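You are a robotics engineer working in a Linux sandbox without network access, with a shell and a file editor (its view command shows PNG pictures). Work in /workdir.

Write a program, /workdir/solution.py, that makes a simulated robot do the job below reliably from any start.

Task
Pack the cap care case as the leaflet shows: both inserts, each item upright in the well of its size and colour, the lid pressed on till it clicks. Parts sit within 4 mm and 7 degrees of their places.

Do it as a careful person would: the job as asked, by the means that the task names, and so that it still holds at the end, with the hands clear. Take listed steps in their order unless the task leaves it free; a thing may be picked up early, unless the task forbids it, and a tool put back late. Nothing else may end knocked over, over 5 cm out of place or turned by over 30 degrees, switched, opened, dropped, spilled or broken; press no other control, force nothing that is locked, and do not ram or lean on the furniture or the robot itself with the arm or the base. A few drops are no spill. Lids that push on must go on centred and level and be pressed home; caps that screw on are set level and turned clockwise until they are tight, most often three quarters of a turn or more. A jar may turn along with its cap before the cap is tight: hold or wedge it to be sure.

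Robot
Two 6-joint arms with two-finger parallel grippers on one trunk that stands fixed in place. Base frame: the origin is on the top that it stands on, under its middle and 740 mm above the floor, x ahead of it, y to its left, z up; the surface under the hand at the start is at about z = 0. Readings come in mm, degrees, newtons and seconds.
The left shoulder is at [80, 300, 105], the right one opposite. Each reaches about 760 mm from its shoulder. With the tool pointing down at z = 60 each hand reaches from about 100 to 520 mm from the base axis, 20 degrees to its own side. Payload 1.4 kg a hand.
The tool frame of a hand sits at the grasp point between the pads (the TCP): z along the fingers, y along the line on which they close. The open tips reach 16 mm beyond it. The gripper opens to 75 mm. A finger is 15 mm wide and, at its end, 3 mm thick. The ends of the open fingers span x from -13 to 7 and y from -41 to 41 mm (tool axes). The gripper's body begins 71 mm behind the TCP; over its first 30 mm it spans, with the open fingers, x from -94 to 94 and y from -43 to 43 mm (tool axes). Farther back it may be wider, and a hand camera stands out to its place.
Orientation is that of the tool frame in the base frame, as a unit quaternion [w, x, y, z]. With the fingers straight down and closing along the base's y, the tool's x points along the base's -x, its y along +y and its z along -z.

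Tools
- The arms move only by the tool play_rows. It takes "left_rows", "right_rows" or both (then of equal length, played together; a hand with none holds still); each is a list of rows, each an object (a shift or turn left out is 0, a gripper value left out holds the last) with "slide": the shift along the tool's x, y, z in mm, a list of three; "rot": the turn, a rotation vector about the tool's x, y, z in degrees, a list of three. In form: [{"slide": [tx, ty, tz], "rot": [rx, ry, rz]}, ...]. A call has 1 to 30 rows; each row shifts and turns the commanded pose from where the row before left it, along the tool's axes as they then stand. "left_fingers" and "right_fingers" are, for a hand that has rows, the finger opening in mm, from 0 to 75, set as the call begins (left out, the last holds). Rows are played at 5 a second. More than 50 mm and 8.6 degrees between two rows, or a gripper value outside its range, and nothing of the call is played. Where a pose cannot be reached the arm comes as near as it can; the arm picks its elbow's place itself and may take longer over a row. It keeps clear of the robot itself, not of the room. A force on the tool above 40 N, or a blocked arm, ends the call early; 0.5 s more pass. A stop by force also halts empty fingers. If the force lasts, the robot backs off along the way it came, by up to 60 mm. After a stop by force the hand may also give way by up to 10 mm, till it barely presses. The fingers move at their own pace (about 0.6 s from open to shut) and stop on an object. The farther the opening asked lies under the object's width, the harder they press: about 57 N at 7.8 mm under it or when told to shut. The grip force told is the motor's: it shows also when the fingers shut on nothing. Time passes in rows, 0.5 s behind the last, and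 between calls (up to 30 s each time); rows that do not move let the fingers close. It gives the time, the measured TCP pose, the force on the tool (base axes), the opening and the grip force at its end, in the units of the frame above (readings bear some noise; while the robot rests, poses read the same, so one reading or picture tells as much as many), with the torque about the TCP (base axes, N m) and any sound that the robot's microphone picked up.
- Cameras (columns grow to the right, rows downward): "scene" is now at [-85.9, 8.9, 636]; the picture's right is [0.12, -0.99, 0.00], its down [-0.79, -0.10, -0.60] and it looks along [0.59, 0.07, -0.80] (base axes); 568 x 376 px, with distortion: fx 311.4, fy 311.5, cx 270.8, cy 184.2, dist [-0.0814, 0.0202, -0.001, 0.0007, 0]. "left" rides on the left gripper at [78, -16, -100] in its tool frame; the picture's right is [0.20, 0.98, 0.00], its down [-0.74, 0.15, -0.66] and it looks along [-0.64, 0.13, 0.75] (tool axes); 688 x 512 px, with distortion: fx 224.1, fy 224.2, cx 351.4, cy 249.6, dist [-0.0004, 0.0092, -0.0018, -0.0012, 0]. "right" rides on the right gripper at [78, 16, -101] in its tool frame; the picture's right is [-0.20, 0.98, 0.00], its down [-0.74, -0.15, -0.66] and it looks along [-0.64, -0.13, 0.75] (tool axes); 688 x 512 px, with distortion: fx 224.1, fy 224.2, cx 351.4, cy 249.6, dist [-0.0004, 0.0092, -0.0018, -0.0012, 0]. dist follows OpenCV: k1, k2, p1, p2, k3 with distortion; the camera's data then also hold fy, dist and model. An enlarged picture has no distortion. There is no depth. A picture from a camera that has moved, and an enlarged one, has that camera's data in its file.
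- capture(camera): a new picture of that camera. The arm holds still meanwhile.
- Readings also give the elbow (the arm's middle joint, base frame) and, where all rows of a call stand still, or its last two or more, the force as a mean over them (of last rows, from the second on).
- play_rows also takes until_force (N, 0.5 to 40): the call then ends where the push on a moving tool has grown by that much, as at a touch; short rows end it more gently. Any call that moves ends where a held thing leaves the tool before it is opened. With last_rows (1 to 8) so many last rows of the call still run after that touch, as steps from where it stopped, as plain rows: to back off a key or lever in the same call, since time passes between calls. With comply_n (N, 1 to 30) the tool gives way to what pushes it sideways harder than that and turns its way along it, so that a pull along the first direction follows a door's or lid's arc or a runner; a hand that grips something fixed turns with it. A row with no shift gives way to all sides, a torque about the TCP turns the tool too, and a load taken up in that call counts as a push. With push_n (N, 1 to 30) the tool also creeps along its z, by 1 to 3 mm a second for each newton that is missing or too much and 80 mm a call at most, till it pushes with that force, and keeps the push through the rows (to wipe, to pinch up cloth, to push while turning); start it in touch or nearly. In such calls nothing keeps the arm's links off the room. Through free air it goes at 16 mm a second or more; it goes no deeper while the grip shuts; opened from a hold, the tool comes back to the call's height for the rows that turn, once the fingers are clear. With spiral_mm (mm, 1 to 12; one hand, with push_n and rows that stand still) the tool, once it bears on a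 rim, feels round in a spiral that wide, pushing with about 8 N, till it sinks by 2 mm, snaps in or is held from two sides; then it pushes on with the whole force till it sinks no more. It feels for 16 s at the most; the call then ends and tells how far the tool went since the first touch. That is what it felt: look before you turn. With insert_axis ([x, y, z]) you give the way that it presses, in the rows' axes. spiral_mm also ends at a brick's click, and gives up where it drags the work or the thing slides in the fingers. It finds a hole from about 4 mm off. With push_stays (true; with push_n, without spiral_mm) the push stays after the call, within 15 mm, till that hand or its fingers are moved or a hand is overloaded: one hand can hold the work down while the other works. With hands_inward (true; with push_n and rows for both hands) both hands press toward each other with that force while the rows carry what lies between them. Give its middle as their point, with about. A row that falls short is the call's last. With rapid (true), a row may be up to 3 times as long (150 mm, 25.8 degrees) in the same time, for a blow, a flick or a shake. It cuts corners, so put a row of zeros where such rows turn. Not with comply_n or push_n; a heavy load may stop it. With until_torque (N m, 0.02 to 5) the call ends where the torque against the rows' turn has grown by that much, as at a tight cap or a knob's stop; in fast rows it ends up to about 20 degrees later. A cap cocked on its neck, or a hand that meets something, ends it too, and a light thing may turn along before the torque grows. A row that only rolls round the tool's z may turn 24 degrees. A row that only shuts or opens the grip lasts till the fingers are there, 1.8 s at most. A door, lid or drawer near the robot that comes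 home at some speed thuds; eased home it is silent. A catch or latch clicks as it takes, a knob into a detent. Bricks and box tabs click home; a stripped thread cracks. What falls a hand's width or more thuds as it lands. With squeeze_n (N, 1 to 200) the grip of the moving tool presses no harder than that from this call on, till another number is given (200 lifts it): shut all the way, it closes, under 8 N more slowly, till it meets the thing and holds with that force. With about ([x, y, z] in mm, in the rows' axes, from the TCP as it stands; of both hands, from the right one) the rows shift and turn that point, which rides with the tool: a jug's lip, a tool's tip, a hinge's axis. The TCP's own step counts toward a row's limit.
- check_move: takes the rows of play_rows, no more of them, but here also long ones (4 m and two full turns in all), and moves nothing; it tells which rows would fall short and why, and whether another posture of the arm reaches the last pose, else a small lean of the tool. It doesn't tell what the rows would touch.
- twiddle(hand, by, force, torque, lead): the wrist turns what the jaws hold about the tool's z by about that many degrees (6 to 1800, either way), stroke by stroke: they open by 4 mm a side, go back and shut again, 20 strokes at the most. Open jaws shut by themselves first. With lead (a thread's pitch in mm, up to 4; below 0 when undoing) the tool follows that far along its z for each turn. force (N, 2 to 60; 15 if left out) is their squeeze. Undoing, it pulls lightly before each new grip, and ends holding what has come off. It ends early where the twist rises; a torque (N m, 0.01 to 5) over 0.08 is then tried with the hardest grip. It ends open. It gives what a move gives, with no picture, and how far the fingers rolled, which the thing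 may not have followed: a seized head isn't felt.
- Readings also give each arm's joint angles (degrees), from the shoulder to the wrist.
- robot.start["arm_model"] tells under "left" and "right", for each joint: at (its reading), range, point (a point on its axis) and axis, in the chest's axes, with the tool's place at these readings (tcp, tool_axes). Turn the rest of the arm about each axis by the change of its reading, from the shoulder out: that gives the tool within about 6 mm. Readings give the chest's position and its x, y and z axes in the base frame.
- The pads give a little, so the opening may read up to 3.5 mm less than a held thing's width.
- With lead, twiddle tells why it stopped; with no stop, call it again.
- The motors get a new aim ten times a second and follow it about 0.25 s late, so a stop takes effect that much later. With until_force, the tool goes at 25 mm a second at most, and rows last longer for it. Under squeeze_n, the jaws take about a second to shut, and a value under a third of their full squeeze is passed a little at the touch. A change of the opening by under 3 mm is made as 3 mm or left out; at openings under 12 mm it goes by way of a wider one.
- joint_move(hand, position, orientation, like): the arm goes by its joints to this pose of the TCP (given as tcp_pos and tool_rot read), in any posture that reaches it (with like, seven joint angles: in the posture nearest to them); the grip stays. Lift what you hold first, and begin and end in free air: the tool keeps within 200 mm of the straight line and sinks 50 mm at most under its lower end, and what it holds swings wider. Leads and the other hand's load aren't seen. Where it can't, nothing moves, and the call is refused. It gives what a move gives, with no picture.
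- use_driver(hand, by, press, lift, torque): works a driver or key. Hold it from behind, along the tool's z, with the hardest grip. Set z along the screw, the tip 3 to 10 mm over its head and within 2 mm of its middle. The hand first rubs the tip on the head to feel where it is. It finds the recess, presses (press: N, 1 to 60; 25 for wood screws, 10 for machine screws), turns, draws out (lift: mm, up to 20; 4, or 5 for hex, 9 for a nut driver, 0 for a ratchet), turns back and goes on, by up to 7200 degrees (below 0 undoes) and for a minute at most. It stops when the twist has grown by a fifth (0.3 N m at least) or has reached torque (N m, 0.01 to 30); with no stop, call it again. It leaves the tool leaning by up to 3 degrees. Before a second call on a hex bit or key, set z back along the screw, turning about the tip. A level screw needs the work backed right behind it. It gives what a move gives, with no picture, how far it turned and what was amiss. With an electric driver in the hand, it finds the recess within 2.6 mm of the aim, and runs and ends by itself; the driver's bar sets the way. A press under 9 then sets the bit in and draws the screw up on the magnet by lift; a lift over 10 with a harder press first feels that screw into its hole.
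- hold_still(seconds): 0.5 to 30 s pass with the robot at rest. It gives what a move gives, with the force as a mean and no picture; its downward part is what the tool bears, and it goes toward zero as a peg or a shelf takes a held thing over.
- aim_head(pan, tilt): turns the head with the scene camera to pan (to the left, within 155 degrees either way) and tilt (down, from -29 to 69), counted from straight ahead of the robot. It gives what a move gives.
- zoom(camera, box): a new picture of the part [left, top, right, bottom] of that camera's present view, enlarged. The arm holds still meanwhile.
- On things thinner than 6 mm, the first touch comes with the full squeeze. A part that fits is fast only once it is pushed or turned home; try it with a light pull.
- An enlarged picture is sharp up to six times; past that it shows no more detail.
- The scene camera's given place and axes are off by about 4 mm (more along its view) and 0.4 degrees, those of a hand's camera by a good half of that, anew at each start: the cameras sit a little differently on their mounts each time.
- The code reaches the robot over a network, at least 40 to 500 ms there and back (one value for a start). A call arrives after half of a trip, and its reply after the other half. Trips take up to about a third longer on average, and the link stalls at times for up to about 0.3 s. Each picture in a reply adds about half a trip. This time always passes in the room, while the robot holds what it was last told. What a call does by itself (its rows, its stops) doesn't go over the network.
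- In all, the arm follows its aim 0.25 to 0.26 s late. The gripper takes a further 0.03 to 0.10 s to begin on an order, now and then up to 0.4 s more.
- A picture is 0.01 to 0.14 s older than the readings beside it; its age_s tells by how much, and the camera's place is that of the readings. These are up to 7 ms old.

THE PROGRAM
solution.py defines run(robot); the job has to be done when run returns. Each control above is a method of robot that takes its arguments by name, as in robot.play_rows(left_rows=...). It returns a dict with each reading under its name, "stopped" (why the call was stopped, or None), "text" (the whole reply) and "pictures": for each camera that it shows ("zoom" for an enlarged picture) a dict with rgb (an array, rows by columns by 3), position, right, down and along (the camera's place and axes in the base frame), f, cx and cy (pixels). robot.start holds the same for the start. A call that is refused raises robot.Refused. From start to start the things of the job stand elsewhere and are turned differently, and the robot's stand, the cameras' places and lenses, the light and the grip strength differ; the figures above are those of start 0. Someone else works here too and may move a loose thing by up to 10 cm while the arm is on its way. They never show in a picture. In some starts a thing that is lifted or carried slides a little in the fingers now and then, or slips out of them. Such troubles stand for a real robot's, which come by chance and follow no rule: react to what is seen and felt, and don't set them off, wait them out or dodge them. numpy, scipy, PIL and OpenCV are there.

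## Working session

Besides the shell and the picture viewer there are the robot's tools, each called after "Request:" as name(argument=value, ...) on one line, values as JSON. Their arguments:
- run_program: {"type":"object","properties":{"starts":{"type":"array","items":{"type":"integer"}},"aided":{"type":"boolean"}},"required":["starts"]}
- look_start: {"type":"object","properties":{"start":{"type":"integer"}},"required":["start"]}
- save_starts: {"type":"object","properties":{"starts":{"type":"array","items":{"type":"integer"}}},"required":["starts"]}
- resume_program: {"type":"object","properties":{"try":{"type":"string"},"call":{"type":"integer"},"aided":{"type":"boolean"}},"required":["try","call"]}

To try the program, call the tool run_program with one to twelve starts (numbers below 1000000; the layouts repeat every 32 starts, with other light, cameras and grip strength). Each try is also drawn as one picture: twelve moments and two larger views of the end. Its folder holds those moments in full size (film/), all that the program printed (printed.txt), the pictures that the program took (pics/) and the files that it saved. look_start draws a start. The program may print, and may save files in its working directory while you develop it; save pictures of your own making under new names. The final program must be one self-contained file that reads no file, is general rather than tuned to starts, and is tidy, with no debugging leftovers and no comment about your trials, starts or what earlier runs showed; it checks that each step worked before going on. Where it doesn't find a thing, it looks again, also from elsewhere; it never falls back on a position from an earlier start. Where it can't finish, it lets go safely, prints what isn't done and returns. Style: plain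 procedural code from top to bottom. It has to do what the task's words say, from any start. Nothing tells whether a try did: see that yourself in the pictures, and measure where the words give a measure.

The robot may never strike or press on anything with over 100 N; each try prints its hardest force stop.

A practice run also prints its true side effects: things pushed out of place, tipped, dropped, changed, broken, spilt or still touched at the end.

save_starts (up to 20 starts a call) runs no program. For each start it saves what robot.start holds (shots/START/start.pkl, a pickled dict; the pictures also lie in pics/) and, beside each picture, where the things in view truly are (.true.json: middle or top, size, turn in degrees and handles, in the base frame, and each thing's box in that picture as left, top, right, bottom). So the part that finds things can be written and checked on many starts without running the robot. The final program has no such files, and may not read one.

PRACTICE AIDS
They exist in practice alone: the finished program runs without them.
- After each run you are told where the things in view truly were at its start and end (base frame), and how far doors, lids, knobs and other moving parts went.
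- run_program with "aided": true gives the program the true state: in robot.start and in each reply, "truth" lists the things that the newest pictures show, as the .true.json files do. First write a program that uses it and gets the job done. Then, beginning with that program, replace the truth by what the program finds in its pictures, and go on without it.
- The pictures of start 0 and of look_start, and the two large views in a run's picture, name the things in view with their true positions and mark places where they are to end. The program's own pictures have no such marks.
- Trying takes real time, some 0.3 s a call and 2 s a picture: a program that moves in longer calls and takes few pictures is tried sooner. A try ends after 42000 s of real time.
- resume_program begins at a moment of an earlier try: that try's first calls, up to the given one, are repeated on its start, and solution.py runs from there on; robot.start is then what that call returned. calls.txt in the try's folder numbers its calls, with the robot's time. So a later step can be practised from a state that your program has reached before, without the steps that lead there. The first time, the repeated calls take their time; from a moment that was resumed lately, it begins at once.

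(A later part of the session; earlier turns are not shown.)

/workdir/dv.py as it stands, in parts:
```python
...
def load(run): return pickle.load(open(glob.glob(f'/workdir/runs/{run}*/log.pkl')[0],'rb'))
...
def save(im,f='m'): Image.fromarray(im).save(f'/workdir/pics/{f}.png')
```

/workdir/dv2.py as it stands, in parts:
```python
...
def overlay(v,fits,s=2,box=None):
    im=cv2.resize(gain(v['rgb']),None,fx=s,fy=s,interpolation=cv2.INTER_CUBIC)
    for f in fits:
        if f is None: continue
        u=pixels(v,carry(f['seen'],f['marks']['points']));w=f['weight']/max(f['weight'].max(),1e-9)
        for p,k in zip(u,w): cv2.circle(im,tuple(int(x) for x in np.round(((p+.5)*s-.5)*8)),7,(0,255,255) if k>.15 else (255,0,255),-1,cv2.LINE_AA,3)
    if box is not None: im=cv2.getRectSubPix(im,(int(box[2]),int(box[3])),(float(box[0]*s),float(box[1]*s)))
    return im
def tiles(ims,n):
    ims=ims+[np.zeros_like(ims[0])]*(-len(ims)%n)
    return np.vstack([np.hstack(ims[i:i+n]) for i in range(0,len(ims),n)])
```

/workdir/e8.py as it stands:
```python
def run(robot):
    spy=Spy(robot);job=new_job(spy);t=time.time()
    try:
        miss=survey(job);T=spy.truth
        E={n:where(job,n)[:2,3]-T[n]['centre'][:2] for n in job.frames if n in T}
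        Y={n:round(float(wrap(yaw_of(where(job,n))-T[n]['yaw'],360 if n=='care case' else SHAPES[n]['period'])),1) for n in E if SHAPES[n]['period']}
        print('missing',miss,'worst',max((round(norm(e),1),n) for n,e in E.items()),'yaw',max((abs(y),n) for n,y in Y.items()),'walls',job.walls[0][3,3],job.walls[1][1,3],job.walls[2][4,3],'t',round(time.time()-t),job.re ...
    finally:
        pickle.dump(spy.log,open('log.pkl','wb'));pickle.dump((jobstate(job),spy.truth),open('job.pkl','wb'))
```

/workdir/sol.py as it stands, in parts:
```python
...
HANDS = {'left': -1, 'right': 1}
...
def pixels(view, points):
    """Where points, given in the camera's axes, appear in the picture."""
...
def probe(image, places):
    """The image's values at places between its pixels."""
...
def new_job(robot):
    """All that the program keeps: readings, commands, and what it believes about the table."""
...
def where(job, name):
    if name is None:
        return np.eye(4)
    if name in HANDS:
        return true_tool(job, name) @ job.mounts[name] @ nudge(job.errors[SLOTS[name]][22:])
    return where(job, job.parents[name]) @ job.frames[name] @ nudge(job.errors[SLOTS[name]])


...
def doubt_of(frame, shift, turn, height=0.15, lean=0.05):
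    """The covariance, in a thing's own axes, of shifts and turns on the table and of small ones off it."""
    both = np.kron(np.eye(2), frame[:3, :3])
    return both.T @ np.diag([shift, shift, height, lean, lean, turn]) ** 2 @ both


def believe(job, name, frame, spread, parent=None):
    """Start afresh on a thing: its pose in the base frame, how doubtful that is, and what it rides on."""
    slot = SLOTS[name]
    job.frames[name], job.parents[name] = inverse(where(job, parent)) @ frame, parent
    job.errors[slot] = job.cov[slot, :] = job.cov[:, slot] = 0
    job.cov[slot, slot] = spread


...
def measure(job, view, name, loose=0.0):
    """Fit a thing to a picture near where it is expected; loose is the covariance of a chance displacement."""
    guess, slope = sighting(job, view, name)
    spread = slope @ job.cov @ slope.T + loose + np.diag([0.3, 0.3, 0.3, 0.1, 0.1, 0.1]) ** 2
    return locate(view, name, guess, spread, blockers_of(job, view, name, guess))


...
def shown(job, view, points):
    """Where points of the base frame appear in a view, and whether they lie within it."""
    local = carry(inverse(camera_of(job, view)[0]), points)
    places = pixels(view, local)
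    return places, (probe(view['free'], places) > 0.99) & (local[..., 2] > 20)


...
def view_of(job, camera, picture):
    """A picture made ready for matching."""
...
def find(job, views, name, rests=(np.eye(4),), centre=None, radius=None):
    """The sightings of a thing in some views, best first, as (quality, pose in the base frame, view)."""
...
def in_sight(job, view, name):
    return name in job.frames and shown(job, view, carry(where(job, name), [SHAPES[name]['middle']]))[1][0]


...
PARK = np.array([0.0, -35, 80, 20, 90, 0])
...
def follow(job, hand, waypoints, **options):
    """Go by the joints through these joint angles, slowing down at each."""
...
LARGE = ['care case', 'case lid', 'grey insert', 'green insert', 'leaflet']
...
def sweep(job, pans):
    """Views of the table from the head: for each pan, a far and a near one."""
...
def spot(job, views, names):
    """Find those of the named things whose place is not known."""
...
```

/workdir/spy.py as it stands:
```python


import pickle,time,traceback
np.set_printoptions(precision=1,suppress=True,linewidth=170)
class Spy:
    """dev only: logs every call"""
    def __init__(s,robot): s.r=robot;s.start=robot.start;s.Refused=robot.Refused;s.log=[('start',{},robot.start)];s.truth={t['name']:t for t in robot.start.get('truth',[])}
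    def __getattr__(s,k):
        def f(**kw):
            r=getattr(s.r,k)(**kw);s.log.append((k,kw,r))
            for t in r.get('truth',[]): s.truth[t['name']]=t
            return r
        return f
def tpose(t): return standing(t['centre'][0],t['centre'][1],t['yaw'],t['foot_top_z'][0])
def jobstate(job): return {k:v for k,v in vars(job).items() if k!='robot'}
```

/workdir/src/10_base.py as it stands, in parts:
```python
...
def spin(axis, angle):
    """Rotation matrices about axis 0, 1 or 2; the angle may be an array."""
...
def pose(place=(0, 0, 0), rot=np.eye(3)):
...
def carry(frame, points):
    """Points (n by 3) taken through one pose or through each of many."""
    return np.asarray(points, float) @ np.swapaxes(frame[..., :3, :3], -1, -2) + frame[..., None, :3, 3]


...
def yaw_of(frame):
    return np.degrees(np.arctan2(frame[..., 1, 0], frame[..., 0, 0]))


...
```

Request:
run_program(starts=[32,33,34,35,36,37,38,39,40,41,42,43], aided=true)

```text
start 32: the program ran to its end; ended at 72 s after 33 calls; force stops 0; side effects: none; picture: runs/015_start32/film.png
truly, at the start (base frame, mm): care case middle [349.0, 182.0, 16.0], turned -91.0 degrees; grey insert middle [533.0, -165.0, 21.0], turned -93.0 degrees; wash bottle middle [171.0, 244.0, 39.0], turned 99.0 degrees; rinse bottle middle [493.0, 334.0, 39.0], turned -136.0 degrees; proofer bottle middle [239.0, 504.0, 39.0], turned -73.0 degrees; wax jar middle [324.0, 600.0, 22.0], turned 83.0 degrees; balm jar middle [329.0, 396.0, 22.0], turned 19.0 degrees; green insert middle [548.0, -349.0, 21.0], turned -90.0 degrees; red fabric pen middle [342.0, -100.0, 44.0], turned -79.0 degrees; black fabric pen middle [351.0, -144.0, 44.0], turned -79.0 degrees; purple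 fabric pen middle [360.0, -188.0, 44.0], turned -79.0 degrees; teal fabric pen middle [369.0, -232.0, 44.0], turned -79.0 degrees; suede eraser middle [154.0, 67.0, 22.0], turned -112.0 degrees; sweatband tape middle [150.0, -108.0, 21.0], turned 87.0 degrees; felt brush middle [188.0, -297.0, 22.0], turned 178.0 degrees; stain soap middle [142.0, -205.0, 22.0], turned 37.0 degrees
truly, at the end (base frame, mm): care case middle [349.0, 182.0, 16.0], turned -91.0 degrees; grey insert middle [533.0, -165.0, 21.0], turned -93.0 degrees; wash bottle middle [171.0, 244.0, 39.0], turned 99.0 degrees; rinse bottle middle [493.0, 334.0, 39.0], turned -136.0 degrees; wax jar middle [324.0, 600.0, 22.0], turned 83.0 degrees; balm jar middle [329.0, 396.0, 22.0], turned 19.0 degrees; green insert middle [548.0, -349.0, 21.0], turned -90.0 degrees; red fabric pen middle [342.0, -100.0, 44.0], turned -79.0 degrees; black fabric pen middle [351.0, -144.0, 44.0], turned -79.0 degrees; purple fabric pen middle [360.0, -188.0, 44.0], turned -79.0 degrees; teal fabric pen middle [369.0, -232.0, 44.0], turned -79.0 degrees; suede eraser middle [154.0, 67.0, 22.0], turned -112.0 degrees; sweatband tape middle [150.0, -108.0, 21.0], turned 87.0 degrees; felt brush middle [188.0, -297.0, 22.0], turned 178.0 degrees; stain soap middle [142.0, -205.0, 22.0], turned 37.0 degrees; lint refill middle [244.0, -123.0, 30.0], turned -5.0 degrees
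missing [] worst (np.float64(1.7), 'care case') yaw (1.4, 'suede eraser') walls -735.0 -435.0 -990.0 t 156 71.4 leaflet True

start 33: the program ran to its end; ended at 80 s after 33 calls; force stops 0; side effects: none; picture: runs/015_start33/film.png
truly, at the start (base frame, mm): care case middle [319.0, 119.0, 16.0], turned -90.0 degrees; grey insert middle [529.0, -173.0, 21.0], turned -90.0 degrees; wash bottle middle [217.0, 490.0, 39.0], turned -101.0 degrees; rinse bottle middle [316.0, 327.0, 39.0], turned -141.0 degrees; proofer bottle middle [484.0, 314.0, 39.0], turned -110.0 degrees; wax jar middle [318.0, 607.0, 22.0], turned -77.0 degrees; paste jar middle [128.0, 183.0, 22.0], turned -8.0 degrees; balm jar middle [396.0, 333.0, 22.0], turned -172.0 degrees; green insert middle [538.0, -347.0, 21.0], turned -85.0 degrees; red fabric pen middle [361.0, -91.0, 44.0], turned -91.0 degrees; black fabric pen middle [360.0, -136.0, 44.0], turned -91.0 degrees; purple fabric pen middle [359.0, -181.0, 44.0], turned -91.0 degrees; teal fabric pen middle [358.0, -226.0, 44.0], turned -91.0 degrees; suede eraser middle [136.0, -71.0, 22.0], turned 39.0 degrees; sweatband tape middle [269.0, -167.0, 21.0], turned -50.0 degrees; felt brush middle [252.0, -82.0, 22.0], turned -173.0 degrees
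truly, at the end (base frame, mm): care case middle [319.0, 119.0, 16.0], turned -90.0 degrees; grey insert middle [529.0, -173.0, 21.0], turned -90.0 degrees; rinse bottle middle [316.0, 327.0, 39.0], turned -141.0 degrees; proofer bottle middle [484.0, 314.0, 39.0], turned -110.0 degrees; wax jar middle [318.0, 607.0, 22.0], turned -77.0 degrees; paste jar middle [128.0, 183.0, 22.0], turned -8.0 degrees; balm jar middle [396.0, 333.0, 22.0], turned -172.0 degrees; green insert middle [538.0, -347.0, 21.0], turned -85.0 degrees; red fabric pen middle [361.0, -91.0, 44.0], turned -91.0 degrees; black fabric pen middle [360.0, -136.0, 44.0], turned -91.0 degrees; purple fabric pen middle [359.0, -181.0, 44.0], turned -91.0 degrees; teal fabric pen middle [358.0, -226.0, 44.0], turned -91.0 degrees; suede eraser middle [136.0, -71.0, 22.0], turned 39.0 degrees; sweatband tape middle [269.0, -167.0, 21.0], turned -50.0 degrees; felt brush middle [252.0, -82.0, 22.0], turned -173.0 degrees; stain soap middle [183.0, -219.0, 22.0], turned -153.0 degrees
missing [] worst (np.float64(1.8), 'green insert') yaw (0.3, 'grey insert') walls -740.0 -440.0 -990.0 t 160 79.2 leaflet True

start 34: the program ran to its end; ended at 100 s after 45 calls; force stops 0; side effects: none; picture: runs/015_start34/film.png
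truly, at the start (base frame, mm): care case middle [345.0, -87.0, 16.0], turned -92.0 degrees; grey insert middle [525.0, -370.0, 21.0], turned -99.0 degrees; wash bottle middle [376.0, 117.0, 39.0], turned -89.0 degrees; rinse bottle middle [278.0, 228.0, 39.0], turned 18.0 degrees; proofer bottle middle [313.0, 123.0, 39.0], turned 9.0 degrees; wax jar middle [300.0, 319.0, 22.0], turned 34.0 degrees; paste jar middle [67.0, 152.0, 22.0], turned -73.0 degrees; balm jar middle [149.0, 300.0, 22.0], turned -93.0 degrees; green insert middle [510.0, -550.0, 21.0], turned -90.0 degrees; red fabric pen middle [352.0, -283.0, 44.0], turned -93.0 degrees; black fabric pen middle [349.0, -328.0, 44.0], turned -93.0 degrees; purple fabric pen middle [347.0, -372.0, 44.0], turned -93.0 degrees; teal fabric pen middle [345.0, -417.0, 44.0], turned -93.0 degrees; suede eraser middle [188.0, 13.0, 22.0], turned 7.0 degrees; sweatband tape middle [180.0, -332.0, 21.0], turned -30.0 degrees; felt brush middle [497.0, -182.0, 22.0], turned 5.0 degrees
truly, at the end (base frame, mm): care case middle [345.0, -87.0, 16.0], turned -92.0 degrees; grey insert middle [525.0, -370.0, 21.0], turned -99.0 degrees; wash bottle middle [376.0, 117.0, 39.0], turned -89.0 degrees; rinse bottle middle [278.0, 228.0, 39.0], turned 18.0 degrees; proofer bottle middle [313.0, 123.0, 39.0], turned 9.0 degrees; wax jar middle [300.0, 319.0, 22.0], turned 34.0 degrees; paste jar middle [67.0, 152.0, 22.0], turned -73.0 degrees; green insert middle [510.0, -550.0, 21.0], turned -90.0 degrees; red fabric pen middle [352.0, -283.0, 44.0], turned -93.0 degrees; black fabric pen middle [349.0, -328.0, 44.0], turned -93.0 degrees; purple fabric pen middle [347.0, -372.0, 44.0], turned -93.0 degrees; teal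 fabric pen middle [345.0, -417.0, 44.0], turned -93.0 degrees; suede eraser middle [188.0, 13.0, 22.0], turned 7.0 degrees; sweatband tape middle [180.0, -332.0, 21.0], turned -30.0 degrees; felt brush middle [497.0, -182.0, 22.0], turned 5.0 degrees; stain soap middle [180.0, -217.0, 22.0], turned -90.0 degrees
missing [] worst (np.float64(1.8), 'balm jar') yaw (0.8, 'suede eraser') walls -540.0 -640.0 -990.0 t 175 99.1 leaflet True

start 35: the program ran to its end; ended at 83 s after 34 calls; force stops 0; side effects: none; picture: runs/015_start35/film.png
truly, at the start (base frame, mm): care case middle [327.0, -169.0, 16.0], turned -90.0 degrees; grey insert middle [511.0, -473.0, 21.0], turned -92.0 degrees; wash bottle middle [143.0, -192.0, 39.0], turned 107.0 degrees; rinse bottle middle [225.0, 89.0, 39.0], turned -121.0 degrees; proofer bottle middle [119.0, 107.0, 39.0], turned -69.0 degrees; wax jar middle [272.0, 165.0, 22.0], turned -147.0 degrees; paste jar middle [239.0, 296.0, 22.0], turned -14.0 degrees; balm jar middle [347.0, 245.0, 22.0], turned -98.0 degrees; green insert middle [510.0, -650.0, 21.0], turned -90.0 degrees; red fabric pen middle [370.0, -378.0, 44.0], turned -87.0 degrees; black fabric pen middle [373.0, -423.0, 44.0], turned -87.0 degrees; purple fabric pen middle [375.0, -468.0, 44.0], turned -87.0 degrees; teal fabric pen middle [378.0, -513.0, 44.0], turned -87.0 degrees; suede eraser middle [242.0, -609.0, 22.0], turned -170.0 degrees; sweatband tape middle [304.0, -407.0, 21.0], turned -123.0 degrees; felt brush middle [164.0, -520.0, 22.0], turned -108.0 degrees
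truly, at the end (base frame, mm): care case middle [327.0, -169.0, 16.0], turned -90.0 degrees; grey insert middle [511.0, -473.0, 21.0], turned -92.0 degrees; wash bottle middle [143.0, -192.0, 39.0], turned 107.0 degrees; rinse bottle middle [225.0, 89.0, 39.0], turned -121.0 degrees; proofer bottle middle [119.0, 107.0, 39.0], turned -69.0 degrees; wax jar middle [272.0, 165.0, 22.0], turned -147.0 degrees; paste jar middle [239.0, 296.0, 22.0], turned -14.0 degrees; balm jar middle [347.0, 245.0, 22.0], turned -98.0 degrees; green insert middle [510.0, -650.0, 21.0], turned -90.0 degrees; red fabric pen middle [370.0, -378.0, 44.0], turned -87.0 degrees; black fabric pen middle [373.0, -423.0, 44.0], turned -87.0 degrees; purple fabric pen middle [375.0, -468.0, 44.0], turned -87.0 degrees; teal fabric pen middle [378.0, -513.0, 44.0], turned -87.0 degrees; suede eraser middle [242.0, -609.0, 22.0], turned -170.0 degrees; sweatband tape middle [304.0, -407.0, 21.0], turned -123.0 degrees; felt brush middle [164.0, -520.0, 22.0], turned -108.0 degrees
missing [] worst (np.float64(2.6), 'green insert') yaw (1.0, 'stain soap') walls -725.0 -725.0 -990.0 t 163 82.8 leaflet True

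start 36: the program ran to its end; ended at 76 s after 33 calls; force stops 0; side effects: none; picture: runs/015_start36/film.png
truly, at the start (base frame, mm): care case middle [335.0, 140.0, 16.0], turned -90.0 degrees; grey insert middle [518.0, -176.0, 21.0], turned -86.0 degrees; wash bottle middle [182.0, 242.0, 39.0], turned -116.0 degrees; rinse bottle middle [343.0, 567.0, 39.0], turned -52.0 degrees; proofer bottle middle [180.0, 581.0, 39.0], turned -92.0 degrees; wax jar middle [131.0, 119.0, 22.0], turned 80.0 degrees; paste jar middle [309.0, 438.0, 22.0], turned 143.0 degrees; balm jar middle [487.0, 188.0, 22.0], turned 87.0 degrees; green insert middle [517.0, -344.0, 21.0], turned -91.0 degrees; red fabric pen middle [315.0, -94.0, 44.0], turned -68.0 degrees; black fabric pen middle [332.0, -136.0, 44.0], turned -68.0 degrees; purple fabric pen middle [348.0, -178.0, 44.0], turned -68.0 degrees; teal fabric pen middle [365.0, -219.0, 44.0], turned -68.0 degrees; suede eraser middle [196.0, -69.0, 22.0], turned 103.0 degrees; sweatband tape middle [483.0, 75.0, 21.0], turned -112.0 degrees; felt brush middle [128.0, -153.0, 22.0], turned 25.0 degrees
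truly, at the end (base frame, mm): care case middle [335.0, 140.0, 16.0], turned -90.0 degrees; grey insert middle [518.0, -176.0, 21.0], turned -86.0 degrees; wash bottle middle [182.0, 242.0, 39.0], turned -116.0 degrees; rinse bottle middle [343.0, 567.0, 39.0], turned -52.0 degrees; wax jar middle [131.0, 119.0, 22.0], turned 80.0 degrees; paste jar middle [309.0, 438.0, 22.0], turned 143.0 degrees; balm jar middle [487.0, 188.0, 22.0], turned 87.0 degrees; green insert middle [517.0, -344.0, 21.0], turned -91.0 degrees; red fabric pen middle [315.0, -94.0, 44.0], turned -68.0 degrees; black fabric pen middle [332.0, -136.0, 44.0], turned -68.0 degrees; purple fabric pen middle [348.0, -178.0, 44.0], turned -68.0 degrees; teal fabric pen middle [365.0, -219.0, 44.0], turned -68.0 degrees; suede eraser middle [196.0, -69.0, 22.0], turned 103.0 degrees; sweatband tape middle [483.0, 75.0, 21.0], turned -112.0 degrees; felt brush middle [128.0, -153.0, 22.0], turned 25.0 degrees; stain soap middle [372.0, -358.0, 22.0], turned -82.0 degrees
missing [] worst (np.float64(2.2), 'green insert') yaw (0.8, 'suede eraser') walls -740.0 -435.0 -990.0 t 162 76.0 leaflet True

start 37: the program ran to its end; ended at 75 s after 33 calls; force stops 0; side effects: none; picture: runs/015_start37/film.png
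truly, at the start (base frame, mm): care case middle [328.0, 34.0, 16.0], turned -97.0 degrees; grey insert middle [596.0, -262.0, 21.0], turned -93.0 degrees; wash bottle middle [215.0, 326.0, 39.0], turned -62.0 degrees; rinse bottle middle [374.0, 276.0, 39.0], turned 28.0 degrees; proofer bottle middle [137.0, 233.0, 39.0], turned -68.0 degrees; wax jar middle [170.0, -25.0, 22.0], turned 106.0 degrees; paste jar middle [339.0, 529.0, 22.0], turned -23.0 degrees; balm jar middle [461.0, 250.0, 22.0], turned -93.0 degrees; green insert middle [593.0, -441.0, 21.0], turned -89.0 degrees; red fabric pen middle [319.0, -182.0, 44.0], turned -83.0 degrees; black fabric pen middle [324.0, -227.0, 44.0], turned -83.0 degrees; purple fabric pen middle [330.0, -271.0, 44.0], turned -83.0 degrees; teal fabric pen middle [335.0, -316.0, 44.0], turned -83.0 degrees; suede eraser middle [449.0, -312.0, 22.0], turned -74.0 degrees; sweatband tape middle [361.0, -409.0, 21.0], turned -37.0 degrees; felt brush middle [452.0, -190.0, 22.0], turned -101.0 degrees
truly, at the end (base frame, mm): care case middle [328.0, 34.0, 16.0], turned -97.0 degrees; grey insert middle [596.0, -262.0, 21.0], turned -93.0 degrees; rinse bottle middle [374.0, 276.0, 39.0], turned 28.0 degrees; proofer bottle middle [137.0, 233.0, 39.0], turned -68.0 degrees; wax jar middle [170.0, -25.0, 22.0], turned 106.0 degrees; paste jar middle [339.0, 529.0, 22.0], turned -23.0 degrees; balm jar middle [461.0, 250.0, 22.0], turned -93.0 degrees; green insert middle [593.0, -441.0, 21.0], turned -89.0 degrees; red fabric pen middle [319.0, -182.0, 44.0], turned -83.0 degrees; black fabric pen middle [324.0, -227.0, 44.0], turned -83.0 degrees; purple fabric pen middle [330.0, -271.0, 44.0], turned -83.0 degrees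; teal fabric pen middle [335.0, -316.0, 44.0], turned -83.0 degrees; suede eraser middle [449.0, -312.0, 22.0], turned -74.0 degrees; sweatband tape middle [361.0, -409.0, 21.0], turned -37.0 degrees; felt brush middle [452.0, -190.0, 22.0], turned -101.0 degrees; stain soap middle [249.0, -330.0, 22.0], turned 5.0 degrees
missing [] worst (np.float64(1.9), 'sweatband tape') yaw (0.5, 'care case') walls -740.0 -535.0 -990.0 t 159 74.6 leaflet True

start 38: the program ran to its end; ended at 81 s after 33 calls; force stops 0; side effects: none; picture: runs/015_start38/film.png
truly, at the start (base frame, mm): care case middle [342.0, 121.0, 16.0], turned -89.0 degrees; grey insert middle [557.0, -151.0, 21.0], turned -94.0 degrees; wash bottle middle [373.0, 320.0, 39.0], turned 90.0 degrees; rinse bottle middle [395.0, 438.0, 39.0], turned -6.0 degrees; proofer bottle middle [173.0, 470.0, 39.0], turned -75.0 degrees; wax jar middle [308.0, 343.0, 22.0], turned -71.0 degrees; paste jar middle [353.0, 597.0, 22.0], turned -105.0 degrees; balm jar middle [232.0, 329.0, 22.0], turned -120.0 degrees; green insert middle [507.0, -338.0, 21.0], turned -90.0 degrees; red fabric pen middle [372.0, -92.0, 44.0], turned -77.0 degrees; black fabric pen middle [382.0, -135.0, 44.0], turned -77.0 degrees; purple fabric pen middle [393.0, -179.0, 44.0], turned -77.0 degrees; teal fabric pen middle [403.0, -223.0, 44.0], turned -77.0 degrees; suede eraser middle [157.0, -10.0, 22.0], turned 34.0 degrees; sweatband tape middle [164.0, 77.0, 21.0], turned 118.0 degrees; felt brush middle [287.0, -367.0, 22.0], turned -178.0 degrees
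truly, at the end (base frame, mm): care case middle [342.0, 121.0, 16.0], turned -89.0 degrees; grey insert middle [557.0, -151.0, 21.0], turned -94.0 degrees; wash bottle middle [373.0, 320.0, 39.0], turned 90.0 degrees; rinse bottle middle [395.0, 438.0, 39.0], turned -6.0 degrees; wax jar middle [308.0, 343.0, 22.0], turned -71.0 degrees; paste jar middle [353.0, 597.0, 22.0], turned -105.0 degrees; balm jar middle [232.0, 329.0, 22.0], turned -120.0 degrees; green insert middle [507.0, -338.0, 21.0], turned -90.0 degrees; red fabric pen middle [372.0, -92.0, 44.0], turned -77.0 degrees; black fabric pen middle [382.0, -135.0, 44.0], turned -77.0 degrees; purple fabric pen middle [393.0, -179.0, 44.0], turned -77.0 degrees; teal fabric pen middle [403.0, -223.0, 44.0], turned -77.0 degrees; suede eraser middle [157.0, -10.0, 22.0], turned 34.0 degrees; sweatband tape middle [164.0, 77.0, 21.0], turned 118.0 degrees; felt brush middle [287.0, -367.0, 22.0], turned -178.0 degrees; stain soap middle [268.0, -89.0, 22.0], turned -161.0 degrees
missing [] worst (np.float64(2.8), 'green insert') yaw (0.3, 'green insert') walls -740.0 -435.0 -990.0 t 158 80.1 leaflet True

start 39: the program ran to its end; ended at 73 s after 33 calls; force stops 0; side effects: none; picture: runs/015_start39/film.png
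truly, at the start (base frame, mm): care case middle [235.0, 140.0, 16.0], turned -90.0 degrees; grey insert middle [410.0, -175.0, 21.0], turned -90.0 degrees; wash bottle middle [372.0, 223.0, 39.0], turned -163.0 degrees; rinse bottle middle [338.0, 352.0, 39.0], turned 157.0 degrees; proofer bottle middle [122.0, 505.0, 39.0], turned 160.0 degrees; wax jar middle [231.0, 365.0, 22.0], turned -122.0 degrees; paste jar middle [385.0, 286.0, 22.0], turned 120.0 degrees; balm jar middle [236.0, 517.0, 22.0], turned -163.0 degrees; green insert middle [428.0, -350.0, 21.0], turned -93.0 degrees; red fabric pen middle [267.0, -117.0, 44.0], turned -94.0 degrees; black fabric pen middle [264.0, -162.0, 44.0], turned -94.0 degrees; purple fabric pen middle [261.0, -207.0, 44.0], turned -94.0 degrees; teal fabric pen middle [259.0, -252.0, 44.0], turned -94.0 degrees; suede eraser middle [390.0, -18.0, 22.0], turned -47.0 degrees; sweatband tape middle [-9.0, -231.0, 21.0], turned 159.0 degrees; felt brush middle [133.0, -77.0, 22.0], turned 78.0 degrees
truly, at the end (base frame, mm): care case middle [235.0, 140.0, 16.0], turned -90.0 degrees; grey insert middle [410.0, -175.0, 21.0], turned -90.0 degrees; wash bottle middle [372.0, 223.0, 39.0], turned -163.0 degrees; rinse bottle middle [338.0, 352.0, 39.0], turned 157.0 degrees; wax jar middle [231.0, 365.0, 22.0], turned -122.0 degrees; paste jar middle [385.0, 286.0, 22.0], turned 120.0 degrees; green insert middle [428.0, -350.0, 21.0], turned -93.0 degrees; red fabric pen middle [267.0, -117.0, 44.0], turned -94.0 degrees; black fabric pen middle [264.0, -162.0, 44.0], turned -94.0 degrees; purple fabric pen middle [261.0, -207.0, 44.0], turned -94.0 degrees; teal fabric pen middle [259.0, -252.0, 44.0], turned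 -94.0 degrees; suede eraser middle [390.0, -18.0, 22.0], turned -47.0 degrees; sweatband tape middle [-9.0, -231.0, 21.0], turned 159.0 degrees; felt brush middle [133.0, -77.0, 22.0], turned 78.0 degrees; stain soap middle [174.0, -189.0, 22.0], turned 41.0 degrees; lint refill middle [192.0, -305.0, 30.0], turned 36.0 degrees
missing [] worst (np.float64(2.2), 'suede eraser') yaw (1.1, 'suede eraser') walls -640.0 -440.0 -990.0 t 156 73.1 leaflet True

start 40: the program ran to its end; ended at 88 s after 34 calls; force stops 0; side effects: none; picture: runs/015_start40/film.png
truly, at the start (base frame, mm): care case middle [358.0, -171.0, 16.0], turned -89.0 degrees; grey insert middle [532.0, -467.0, 21.0], turned -85.0 degrees; wash bottle middle [416.0, 38.0, 39.0], turned -43.0 degrees; rinse bottle middle [211.0, 53.0, 39.0], turned -28.0 degrees; proofer bottle middle [100.0, 79.0, 39.0], turned 151.0 degrees; wax jar middle [179.0, -95.0, 22.0], turned 48.0 degrees; paste jar middle [320.0, 249.0, 22.0], turned -123.0 degrees; balm jar middle [183.0, 147.0, 22.0], turned -120.0 degrees; green insert middle [529.0, -647.0, 21.0], turned -94.0 degrees; red fabric pen middle [336.0, -398.0, 44.0], turned -76.0 degrees; black fabric pen middle [347.0, -442.0, 44.0], turned -76.0 degrees; purple fabric pen middle [358.0, -485.0, 44.0], turned -76.0 degrees; teal fabric pen middle [369.0, -529.0, 44.0], turned -76.0 degrees; suede eraser middle [208.0, -302.0, 22.0], turned -69.0 degrees; sweatband tape middle [153.0, -595.0, 21.0], turned 79.0 degrees; felt brush middle [359.0, -666.0, 22.0], turned -109.0 degrees
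truly, at the end (base frame, mm): care case middle [358.0, -171.0, 16.0], turned -89.0 degrees; grey insert middle [532.0, -467.0, 21.0], turned -85.0 degrees; wash bottle middle [416.0, 38.0, 39.0], turned -43.0 degrees; rinse bottle middle [211.0, 53.0, 39.0], turned -28.0 degrees; proofer bottle middle [100.0, 79.0, 39.0], turned 151.0 degrees; wax jar middle [179.0, -95.0, 22.0], turned 48.0 degrees; paste jar middle [320.0, 249.0, 22.0], turned -123.0 degrees; balm jar middle [183.0, 147.0, 22.0], turned -120.0 degrees; green insert middle [529.0, -647.0, 21.0], turned -94.0 degrees; red fabric pen middle [336.0, -398.0, 44.0], turned -76.0 degrees; black fabric pen middle [347.0, -442.0, 44.0], turned -76.0 degrees; purple fabric pen middle [358.0, -485.0, 44.0], turned -76.0 degrees; teal fabric pen middle [369.0, -529.0, 44.0], turned -76.0 degrees; suede eraser middle [208.0, -302.0, 22.0], turned -69.0 degrees; felt brush middle [359.0, -666.0, 22.0], turned -109.0 degrees; stain soap middle [258.0, -400.0, 22.0], turned -151.0 degrees
missing [] worst (np.float64(2.5), 'green insert') yaw (1.6, 'suede eraser') walls -740.0 -740.0 -990.0 t 171 87.2 leaflet True

start 41: the program ran to its end; ended at 71 s after 33 calls; force stops 0; side effects: none; picture: runs/015_start41/film.png
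truly, at the start (base frame, mm): care case middle [282.0, 134.0, 16.0], turned -84.0 degrees; grey insert middle [555.0, -177.0, 21.0], turned -91.0 degrees; wash bottle middle [462.0, 140.0, 39.0], turned -2.0 degrees; rinse bottle middle [252.0, 542.0, 39.0], turned 107.0 degrees; proofer bottle middle [319.0, 526.0, 39.0], turned 21.0 degrees; wax jar middle [456.0, 238.0, 22.0], turned 77.0 degrees; paste jar middle [324.0, 447.0, 22.0], turned 57.0 degrees; balm jar middle [263.0, 381.0, 22.0], turned -106.0 degrees; green insert middle [572.0, -347.0, 21.0], turned -92.0 degrees; red fabric pen middle [365.0, -121.0, 44.0], turned -100.0 degrees; black fabric pen middle [358.0, -165.0, 44.0], turned -100.0 degrees; purple fabric pen middle [350.0, -209.0, 44.0], turned -100.0 degrees; teal fabric pen middle [342.0, -254.0, 44.0], turned -100.0 degrees; suede eraser middle [377.0, -397.0, 22.0], turned -1.0 degrees; sweatband tape middle [255.0, -338.0, 21.0], turned 176.0 degrees; felt brush middle [230.0, -176.0, 22.0], turned 67.0 degrees
truly, at the end (base frame, mm): care case middle [282.0, 134.0, 16.0], turned -84.0 degrees; grey insert middle [555.0, -177.0, 21.0], turned -91.0 degrees; wash bottle middle [462.0, 140.0, 39.0], turned -2.0 degrees; rinse bottle middle [252.0, 542.0, 39.0], turned 107.0 degrees; proofer bottle middle [319.0, 526.0, 39.0], turned 21.0 degrees; wax jar middle [456.0, 238.0, 22.0], turned 77.0 degrees; paste jar middle [324.0, 447.0, 22.0], turned 57.0 degrees; balm jar middle [263.0, 381.0, 22.0], turned -106.0 degrees; green insert middle [572.0, -347.0, 21.0], turned -92.0 degrees; red fabric pen middle [365.0, -121.0, 44.0], turned -100.0 degrees; black fabric pen middle [358.0, -165.0, 44.0], turned -100.0 degrees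; purple fabric pen middle [350.0, -209.0, 44.0], turned -100.0 degrees; teal fabric pen middle [342.0, -254.0, 44.0], turned -100.0 degrees; suede eraser middle [377.0, -397.0, 22.0], turned -1.0 degrees; sweatband tape middle [255.0, -338.0, 21.0], turned 176.0 degrees; felt brush middle [230.0, -176.0, 22.0], turned 67.0 degrees
missing [] worst (np.float64(2.0), 'grey insert') yaw (0.9, 'suede eraser') walls -740.0 -435.0 -990.0 t 155 71.1 leaflet True

start 42: the program ran to its end; ended at 77 s after 33 calls; force stops 0; side effects: none; picture: runs/015_start42/film.png
truly, at the start (base frame, mm): care case middle [377.0, 152.0, 16.0], turned 103.0 degrees; grey insert middle [565.0, -138.0, 21.0], turned -89.0 degrees; wash bottle middle [139.0, 95.0, 39.0], turned -80.0 degrees; rinse bottle middle [434.0, 375.0, 39.0], turned 35.0 degrees; proofer bottle middle [253.0, 533.0, 39.0], turned -20.0 degrees; wax jar middle [142.0, 157.0, 22.0], turned 70.0 degrees; paste jar middle [189.0, 337.0, 22.0], turned 92.0 degrees; balm jar middle [354.0, 518.0, 22.0], turned -67.0 degrees; green insert middle [546.0, -335.0, 21.0], turned -83.0 degrees; red fabric pen middle [292.0, -119.0, 44.0], turned -73.0 degrees; black fabric pen middle [305.0, -162.0, 44.0], turned -73.0 degrees; purple fabric pen middle [319.0, -205.0, 44.0], turned -73.0 degrees; teal fabric pen middle [332.0, -248.0, 44.0], turned -73.0 degrees; suede eraser middle [192.0, 61.0, 22.0], turned 63.0 degrees; sweatband tape middle [140.0, -17.0, 21.0], turned -163.0 degrees; felt brush middle [227.0, -243.0, 22.0], turned -180.0 degrees
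truly, at the end (base frame, mm): care case middle [377.0, 152.0, 16.0], turned 103.0 degrees; grey insert middle [565.0, -138.0, 21.0], turned -89.0 degrees; wash bottle middle [139.0, 95.0, 39.0], turned -80.0 degrees; rinse bottle middle [434.0, 375.0, 39.0], turned 35.0 degrees; proofer bottle middle [253.0, 533.0, 39.0], turned -20.0 degrees; wax jar middle [142.0, 157.0, 22.0], turned 70.0 degrees; balm jar middle [354.0, 518.0, 22.0], turned -67.0 degrees; green insert middle [546.0, -335.0, 21.0], turned -83.0 degrees; red fabric pen middle [292.0, -119.0, 44.0], turned -73.0 degrees; black fabric pen middle [305.0, -162.0, 44.0], turned -73.0 degrees; purple fabric pen middle [319.0, -205.0, 44.0], turned -73.0 degrees; teal fabric pen middle [332.0, -248.0, 44.0], turned -73.0 degrees; suede eraser middle [192.0, 61.0, 22.0], turned 63.0 degrees; sweatband tape middle [140.0, -17.0, 21.0], turned -163.0 degrees; felt brush middle [227.0, -243.0, 22.0], turned -180.0 degrees; stain soap middle [73.0, -165.0, 22.0], turned -101.0 degrees
missing [] worst (np.float64(2.0), 'care case') yaw (1.5, 'suede eraser') walls -740.0 -435.0 -990.0 t 157 76.6 leaflet True

start 43: the program ran to its end; ended at 103 s after 58 calls; force stops 0; side effects: none; picture: runs/015_start43/film.png
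truly, at the start (base frame, mm): care case middle [394.0, -119.0, 16.0], turned -88.0 degrees; grey insert middle [503.0, -468.0, 21.0], turned -93.0 degrees; wash bottle middle [230.0, 21.0, 39.0], turned 127.0 degrees; rinse bottle middle [156.0, -107.0, 39.0], turned -88.0 degrees; proofer bottle middle [257.0, 190.0, 39.0], turned -171.0 degrees; wax jar middle [251.0, -92.0, 22.0], turned -176.0 degrees; paste jar middle [196.0, -171.0, 22.0], turned 142.0 degrees; balm jar middle [158.0, 114.0, 22.0], turned -142.0 degrees; green insert middle [574.0, -654.0, 21.0], turned 77.0 degrees; red fabric pen middle [281.0, -425.0, 44.0], turned -74.0 degrees; black fabric pen middle [293.0, -468.0, 44.0], turned -74.0 degrees; purple fabric pen middle [306.0, -511.0, 44.0], turned -74.0 degrees; teal fabric pen middle [318.0, -555.0, 44.0], turned -74.0 degrees; suede eraser middle [353.0, -610.0, 22.0], turned -78.0 degrees; sweatband tape middle [64.0, -489.0, 21.0], turned 26.0 degrees; felt brush middle [187.0, -271.0, 22.0], turned -77.0 degrees
truly, at the end (base frame, mm): care case middle [394.0, -119.0, 16.0], turned -88.0 degrees; grey insert middle [503.0, -468.0, 21.0], turned -93.0 degrees; wash bottle middle [230.0, 21.0, 39.0], turned 127.0 degrees; rinse bottle middle [156.0, -107.0, 39.0], turned -88.0 degrees; proofer bottle middle [257.0, 190.0, 39.0], turned -171.0 degrees; wax jar middle [251.0, -92.0, 22.0], turned -176.0 degrees; paste jar middle [196.0, -171.0, 22.0], turned 142.0 degrees; balm jar middle [158.0, 114.0, 22.0], turned -142.0 degrees; green insert middle [574.0, -654.0, 21.0], turned 77.0 degrees; red fabric pen middle [281.0, -425.0, 44.0], turned -74.0 degrees; black fabric pen middle [293.0, -468.0, 44.0], turned -74.0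 degrees; purple fabric pen middle [306.0, -511.0, 44.0], turned -74.0 degrees; teal fabric pen middle [318.0, -555.0, 44.0], turned -74.0 degrees; suede eraser middle [353.0, -610.0, 22.0], turned -78.0 degrees; sweatband tape middle [64.0, -489.0, 21.0], turned 26.0 degrees; felt brush middle [187.0, -271.0, 22.0], turned -77.0 degrees
missing [] worst (np.float64(2.9), 'green insert') yaw (1.4, 'suede eraser') walls -735.0 -735.0 -990.0 t 186 102.6 leaflet True
```

```bash
cd /workdir
cat > rp.py <<'EOF'
from dv2 import *
import os
def rundir(s,run=None): return sorted(glob.glob(f'/workdir/runs/{run or "*"}_start{s}'))[-1]
class Replay:
    def __init__(s,d): s.log=pickle.load(open(d+'/log.pkl','rb'));s.start=s.log[0][2];s.i=1;s.Refused=Exception
    def __getattr__(s,k):
        def f(**kw):
            assert s.log[s.i][0]==k,(s.i,k,s.log[s.i][0]);s.i+=1;return s.log[s.i-1][2]
        return f
def loadjob(d):
    st,T=pickle.load(open(d+'/job.pkl','rb'));return SimpleNamespace(robot=None,**st),T
EOF
cat > h6.py <<'EOF'
from rp import *
ims=[]
for s in (34,35,39,43):
    job,T=loadjob(rundir(s));im=np.clip(127+127*job.bare[::-1,::-1],0,255).astype(np.uint8);ims.append(cv2.resize(im,None,fx=4,fy=4,interpolation=0));print(where(job,'leaflet')[:2,3],where(job,'case lid')[:2,3])
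save(tiles(ims,2))
EOF
python3 h6.py
```

```text
[ 572.77 -164.28] [539.97 431.44]
[ 490.34 -255.95] [547.92 255.48]
[465.81  35.64] [458.55 567.75]
[ 538.77 -249.97] [553.27 262.28]
```

View /workdir/pics/m.png

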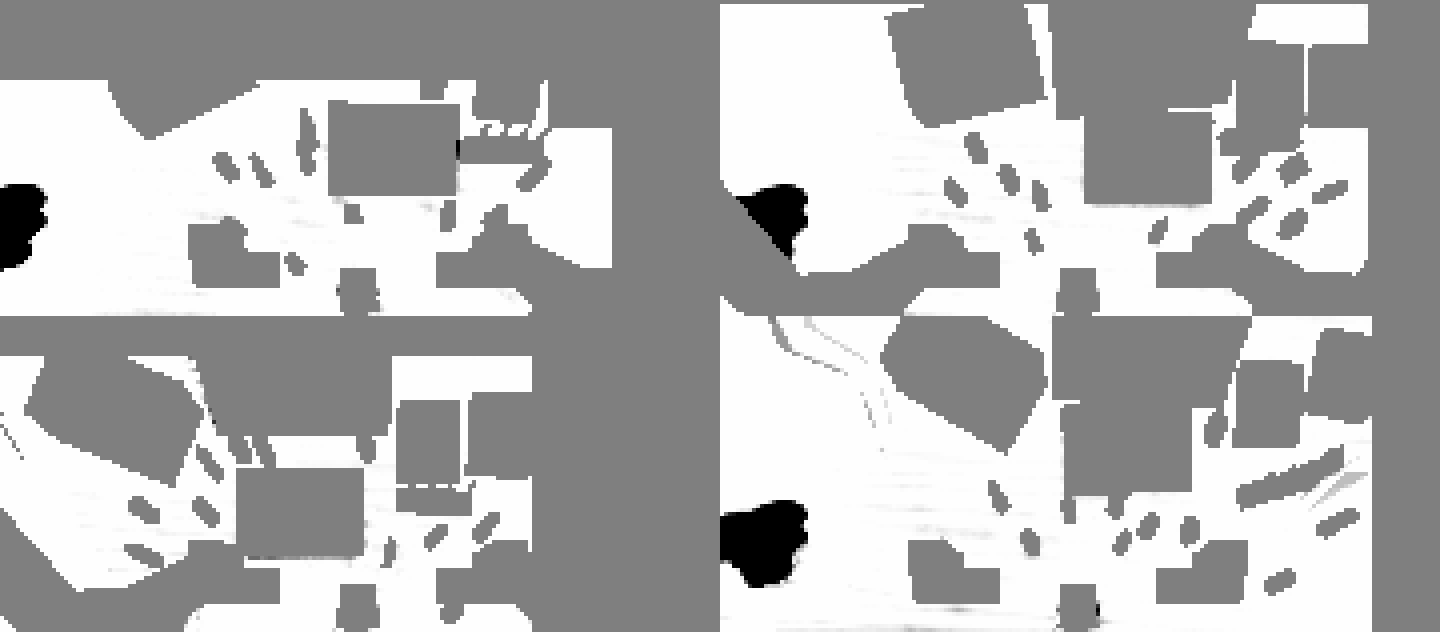

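```bash
cd /workdir && cat > h6.py <<'EOF'
from rp import *
ims=[]
for s in (34,43):
    job=new_job(Replay(rundir(s)))
    for hand in HANDS:
        joints = job.joints[hand]
        follow(job, hand, [np.array([joints[0], -10, 72, 80, 90, joints[5]]), np.array([0, -25, 80, 70, 90, 0]), PARK])
    V=sweep(job,(66,22,-22,-66));spot(job,V,LARGE[:4])
    F=find(job,[v for v in V if 'dist' not in v],'leaflet')
    for f in F[:2]: print(f[0],f[1][:2,3],yaw_of(f[1]),f[3],f[4]['support'],f[4]['colour'],f[4]['share']);ims.append(overlay(f[2],[f[4]],1.3)[:480,:730])
save(tiles(ims,2))
EOF
python3 h6.py
```

```text
0.45838253143888447 [ 560.11 -165.29] -2.9255703822646666 0.6940154475098107 0.628193169237007 0.7667118755059525 0.43333333333333335
0.4268808956669746 [ 586.86 -176.4 ] 2.9840045608732417 0.7609874854694667 0.5769178267409658 0.7884025361218394 0.43333333333333335
0.5647639737897007 [ 538.77 -249.97] -2.327423257065284 0.6967053455185859 0.8179848335252434 0.6597898291887495 0.45
0.49904591599863374 [ 536.44 -250.67] -0.39119649996627964 0.6769770341622998 0.8316296507908327 0.6546415403948443 0.3416666666666667
```

View /workdir/pics/m.png

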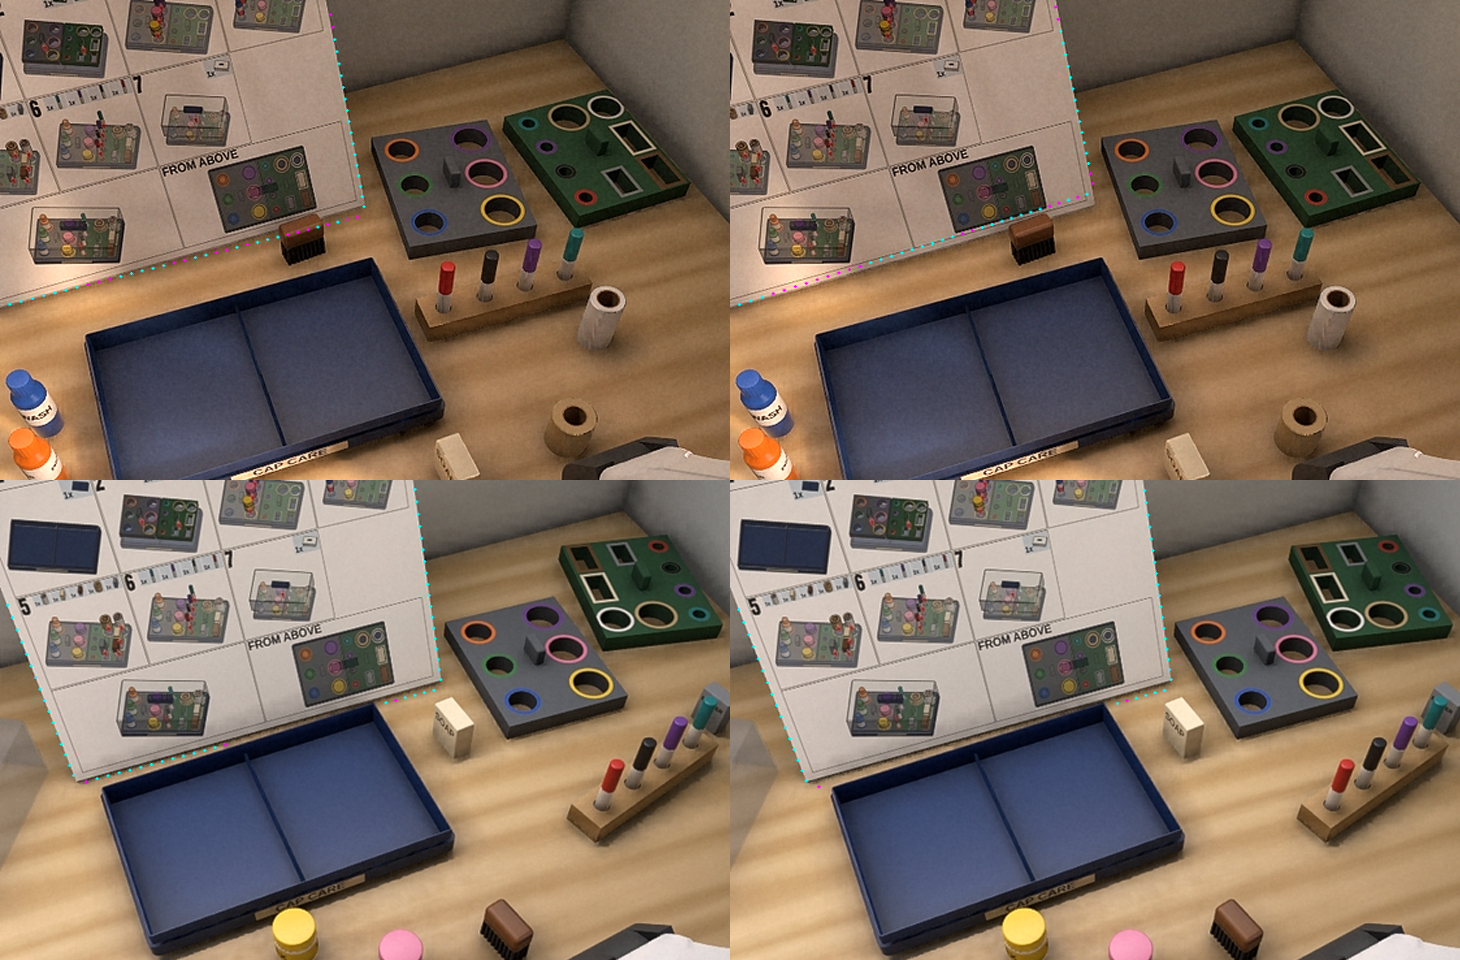

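```bash
cd /workdir && cat > h6.py <<'EOF'
from rp import *
ims=[]
for s in (43,32):
    job,T=loadjob(rundir(s));job.robot=R=Replay(rundir(s))
    for h in HANDS: job.joints[h]=PARK
    V=[view_of(job,'scene',r['pictures']['zoom']) for k,kw,r in R.log[:22] if k=='zoom']
    fr=where(job,'leaflet');believe(job,'leaflet',fr,doubt_of(fr,4,2))
    F=sorted([(measure(job,v,'leaflet'),v) for v in V if in_sight(job,v,'leaflet') or shown(job,v,fr[None,:3,3])[1][0]],key=lambda x:-(x[0]['quality']*x[0]['share'] if x[0] else 0));f,v=F[0];print(f['quality'],f['share'])
    B=f['seen']@pose([-23.5,100,0],spin(1,-60))
    h,y=np.meshgrid(np.arange(130,-15,-.3),np.arange(225,-225,-.3),indexing='ij')
    im=np.clip(probe(v['image'],pixels(v,carry(B,np.stack([h,y,0*h],-1).reshape(-1,3)))).reshape(h.shape+(3,))*1.2,0,255).astype(np.uint8)
    for yy in range(-200,201,50): i=int((225-yy)/.3);im[::6,i]=(255,0,0)
    for hh in range(0,121,20): i=int((130-hh)/.3);im[i,::6]=(255,0,0)
    ims.append(im)
save(tiles(ims,1))
EOF
python3 h6.py
```

```text
0.7455102862773408 0.55
0.6960190574067476 0.5166666666666667
```

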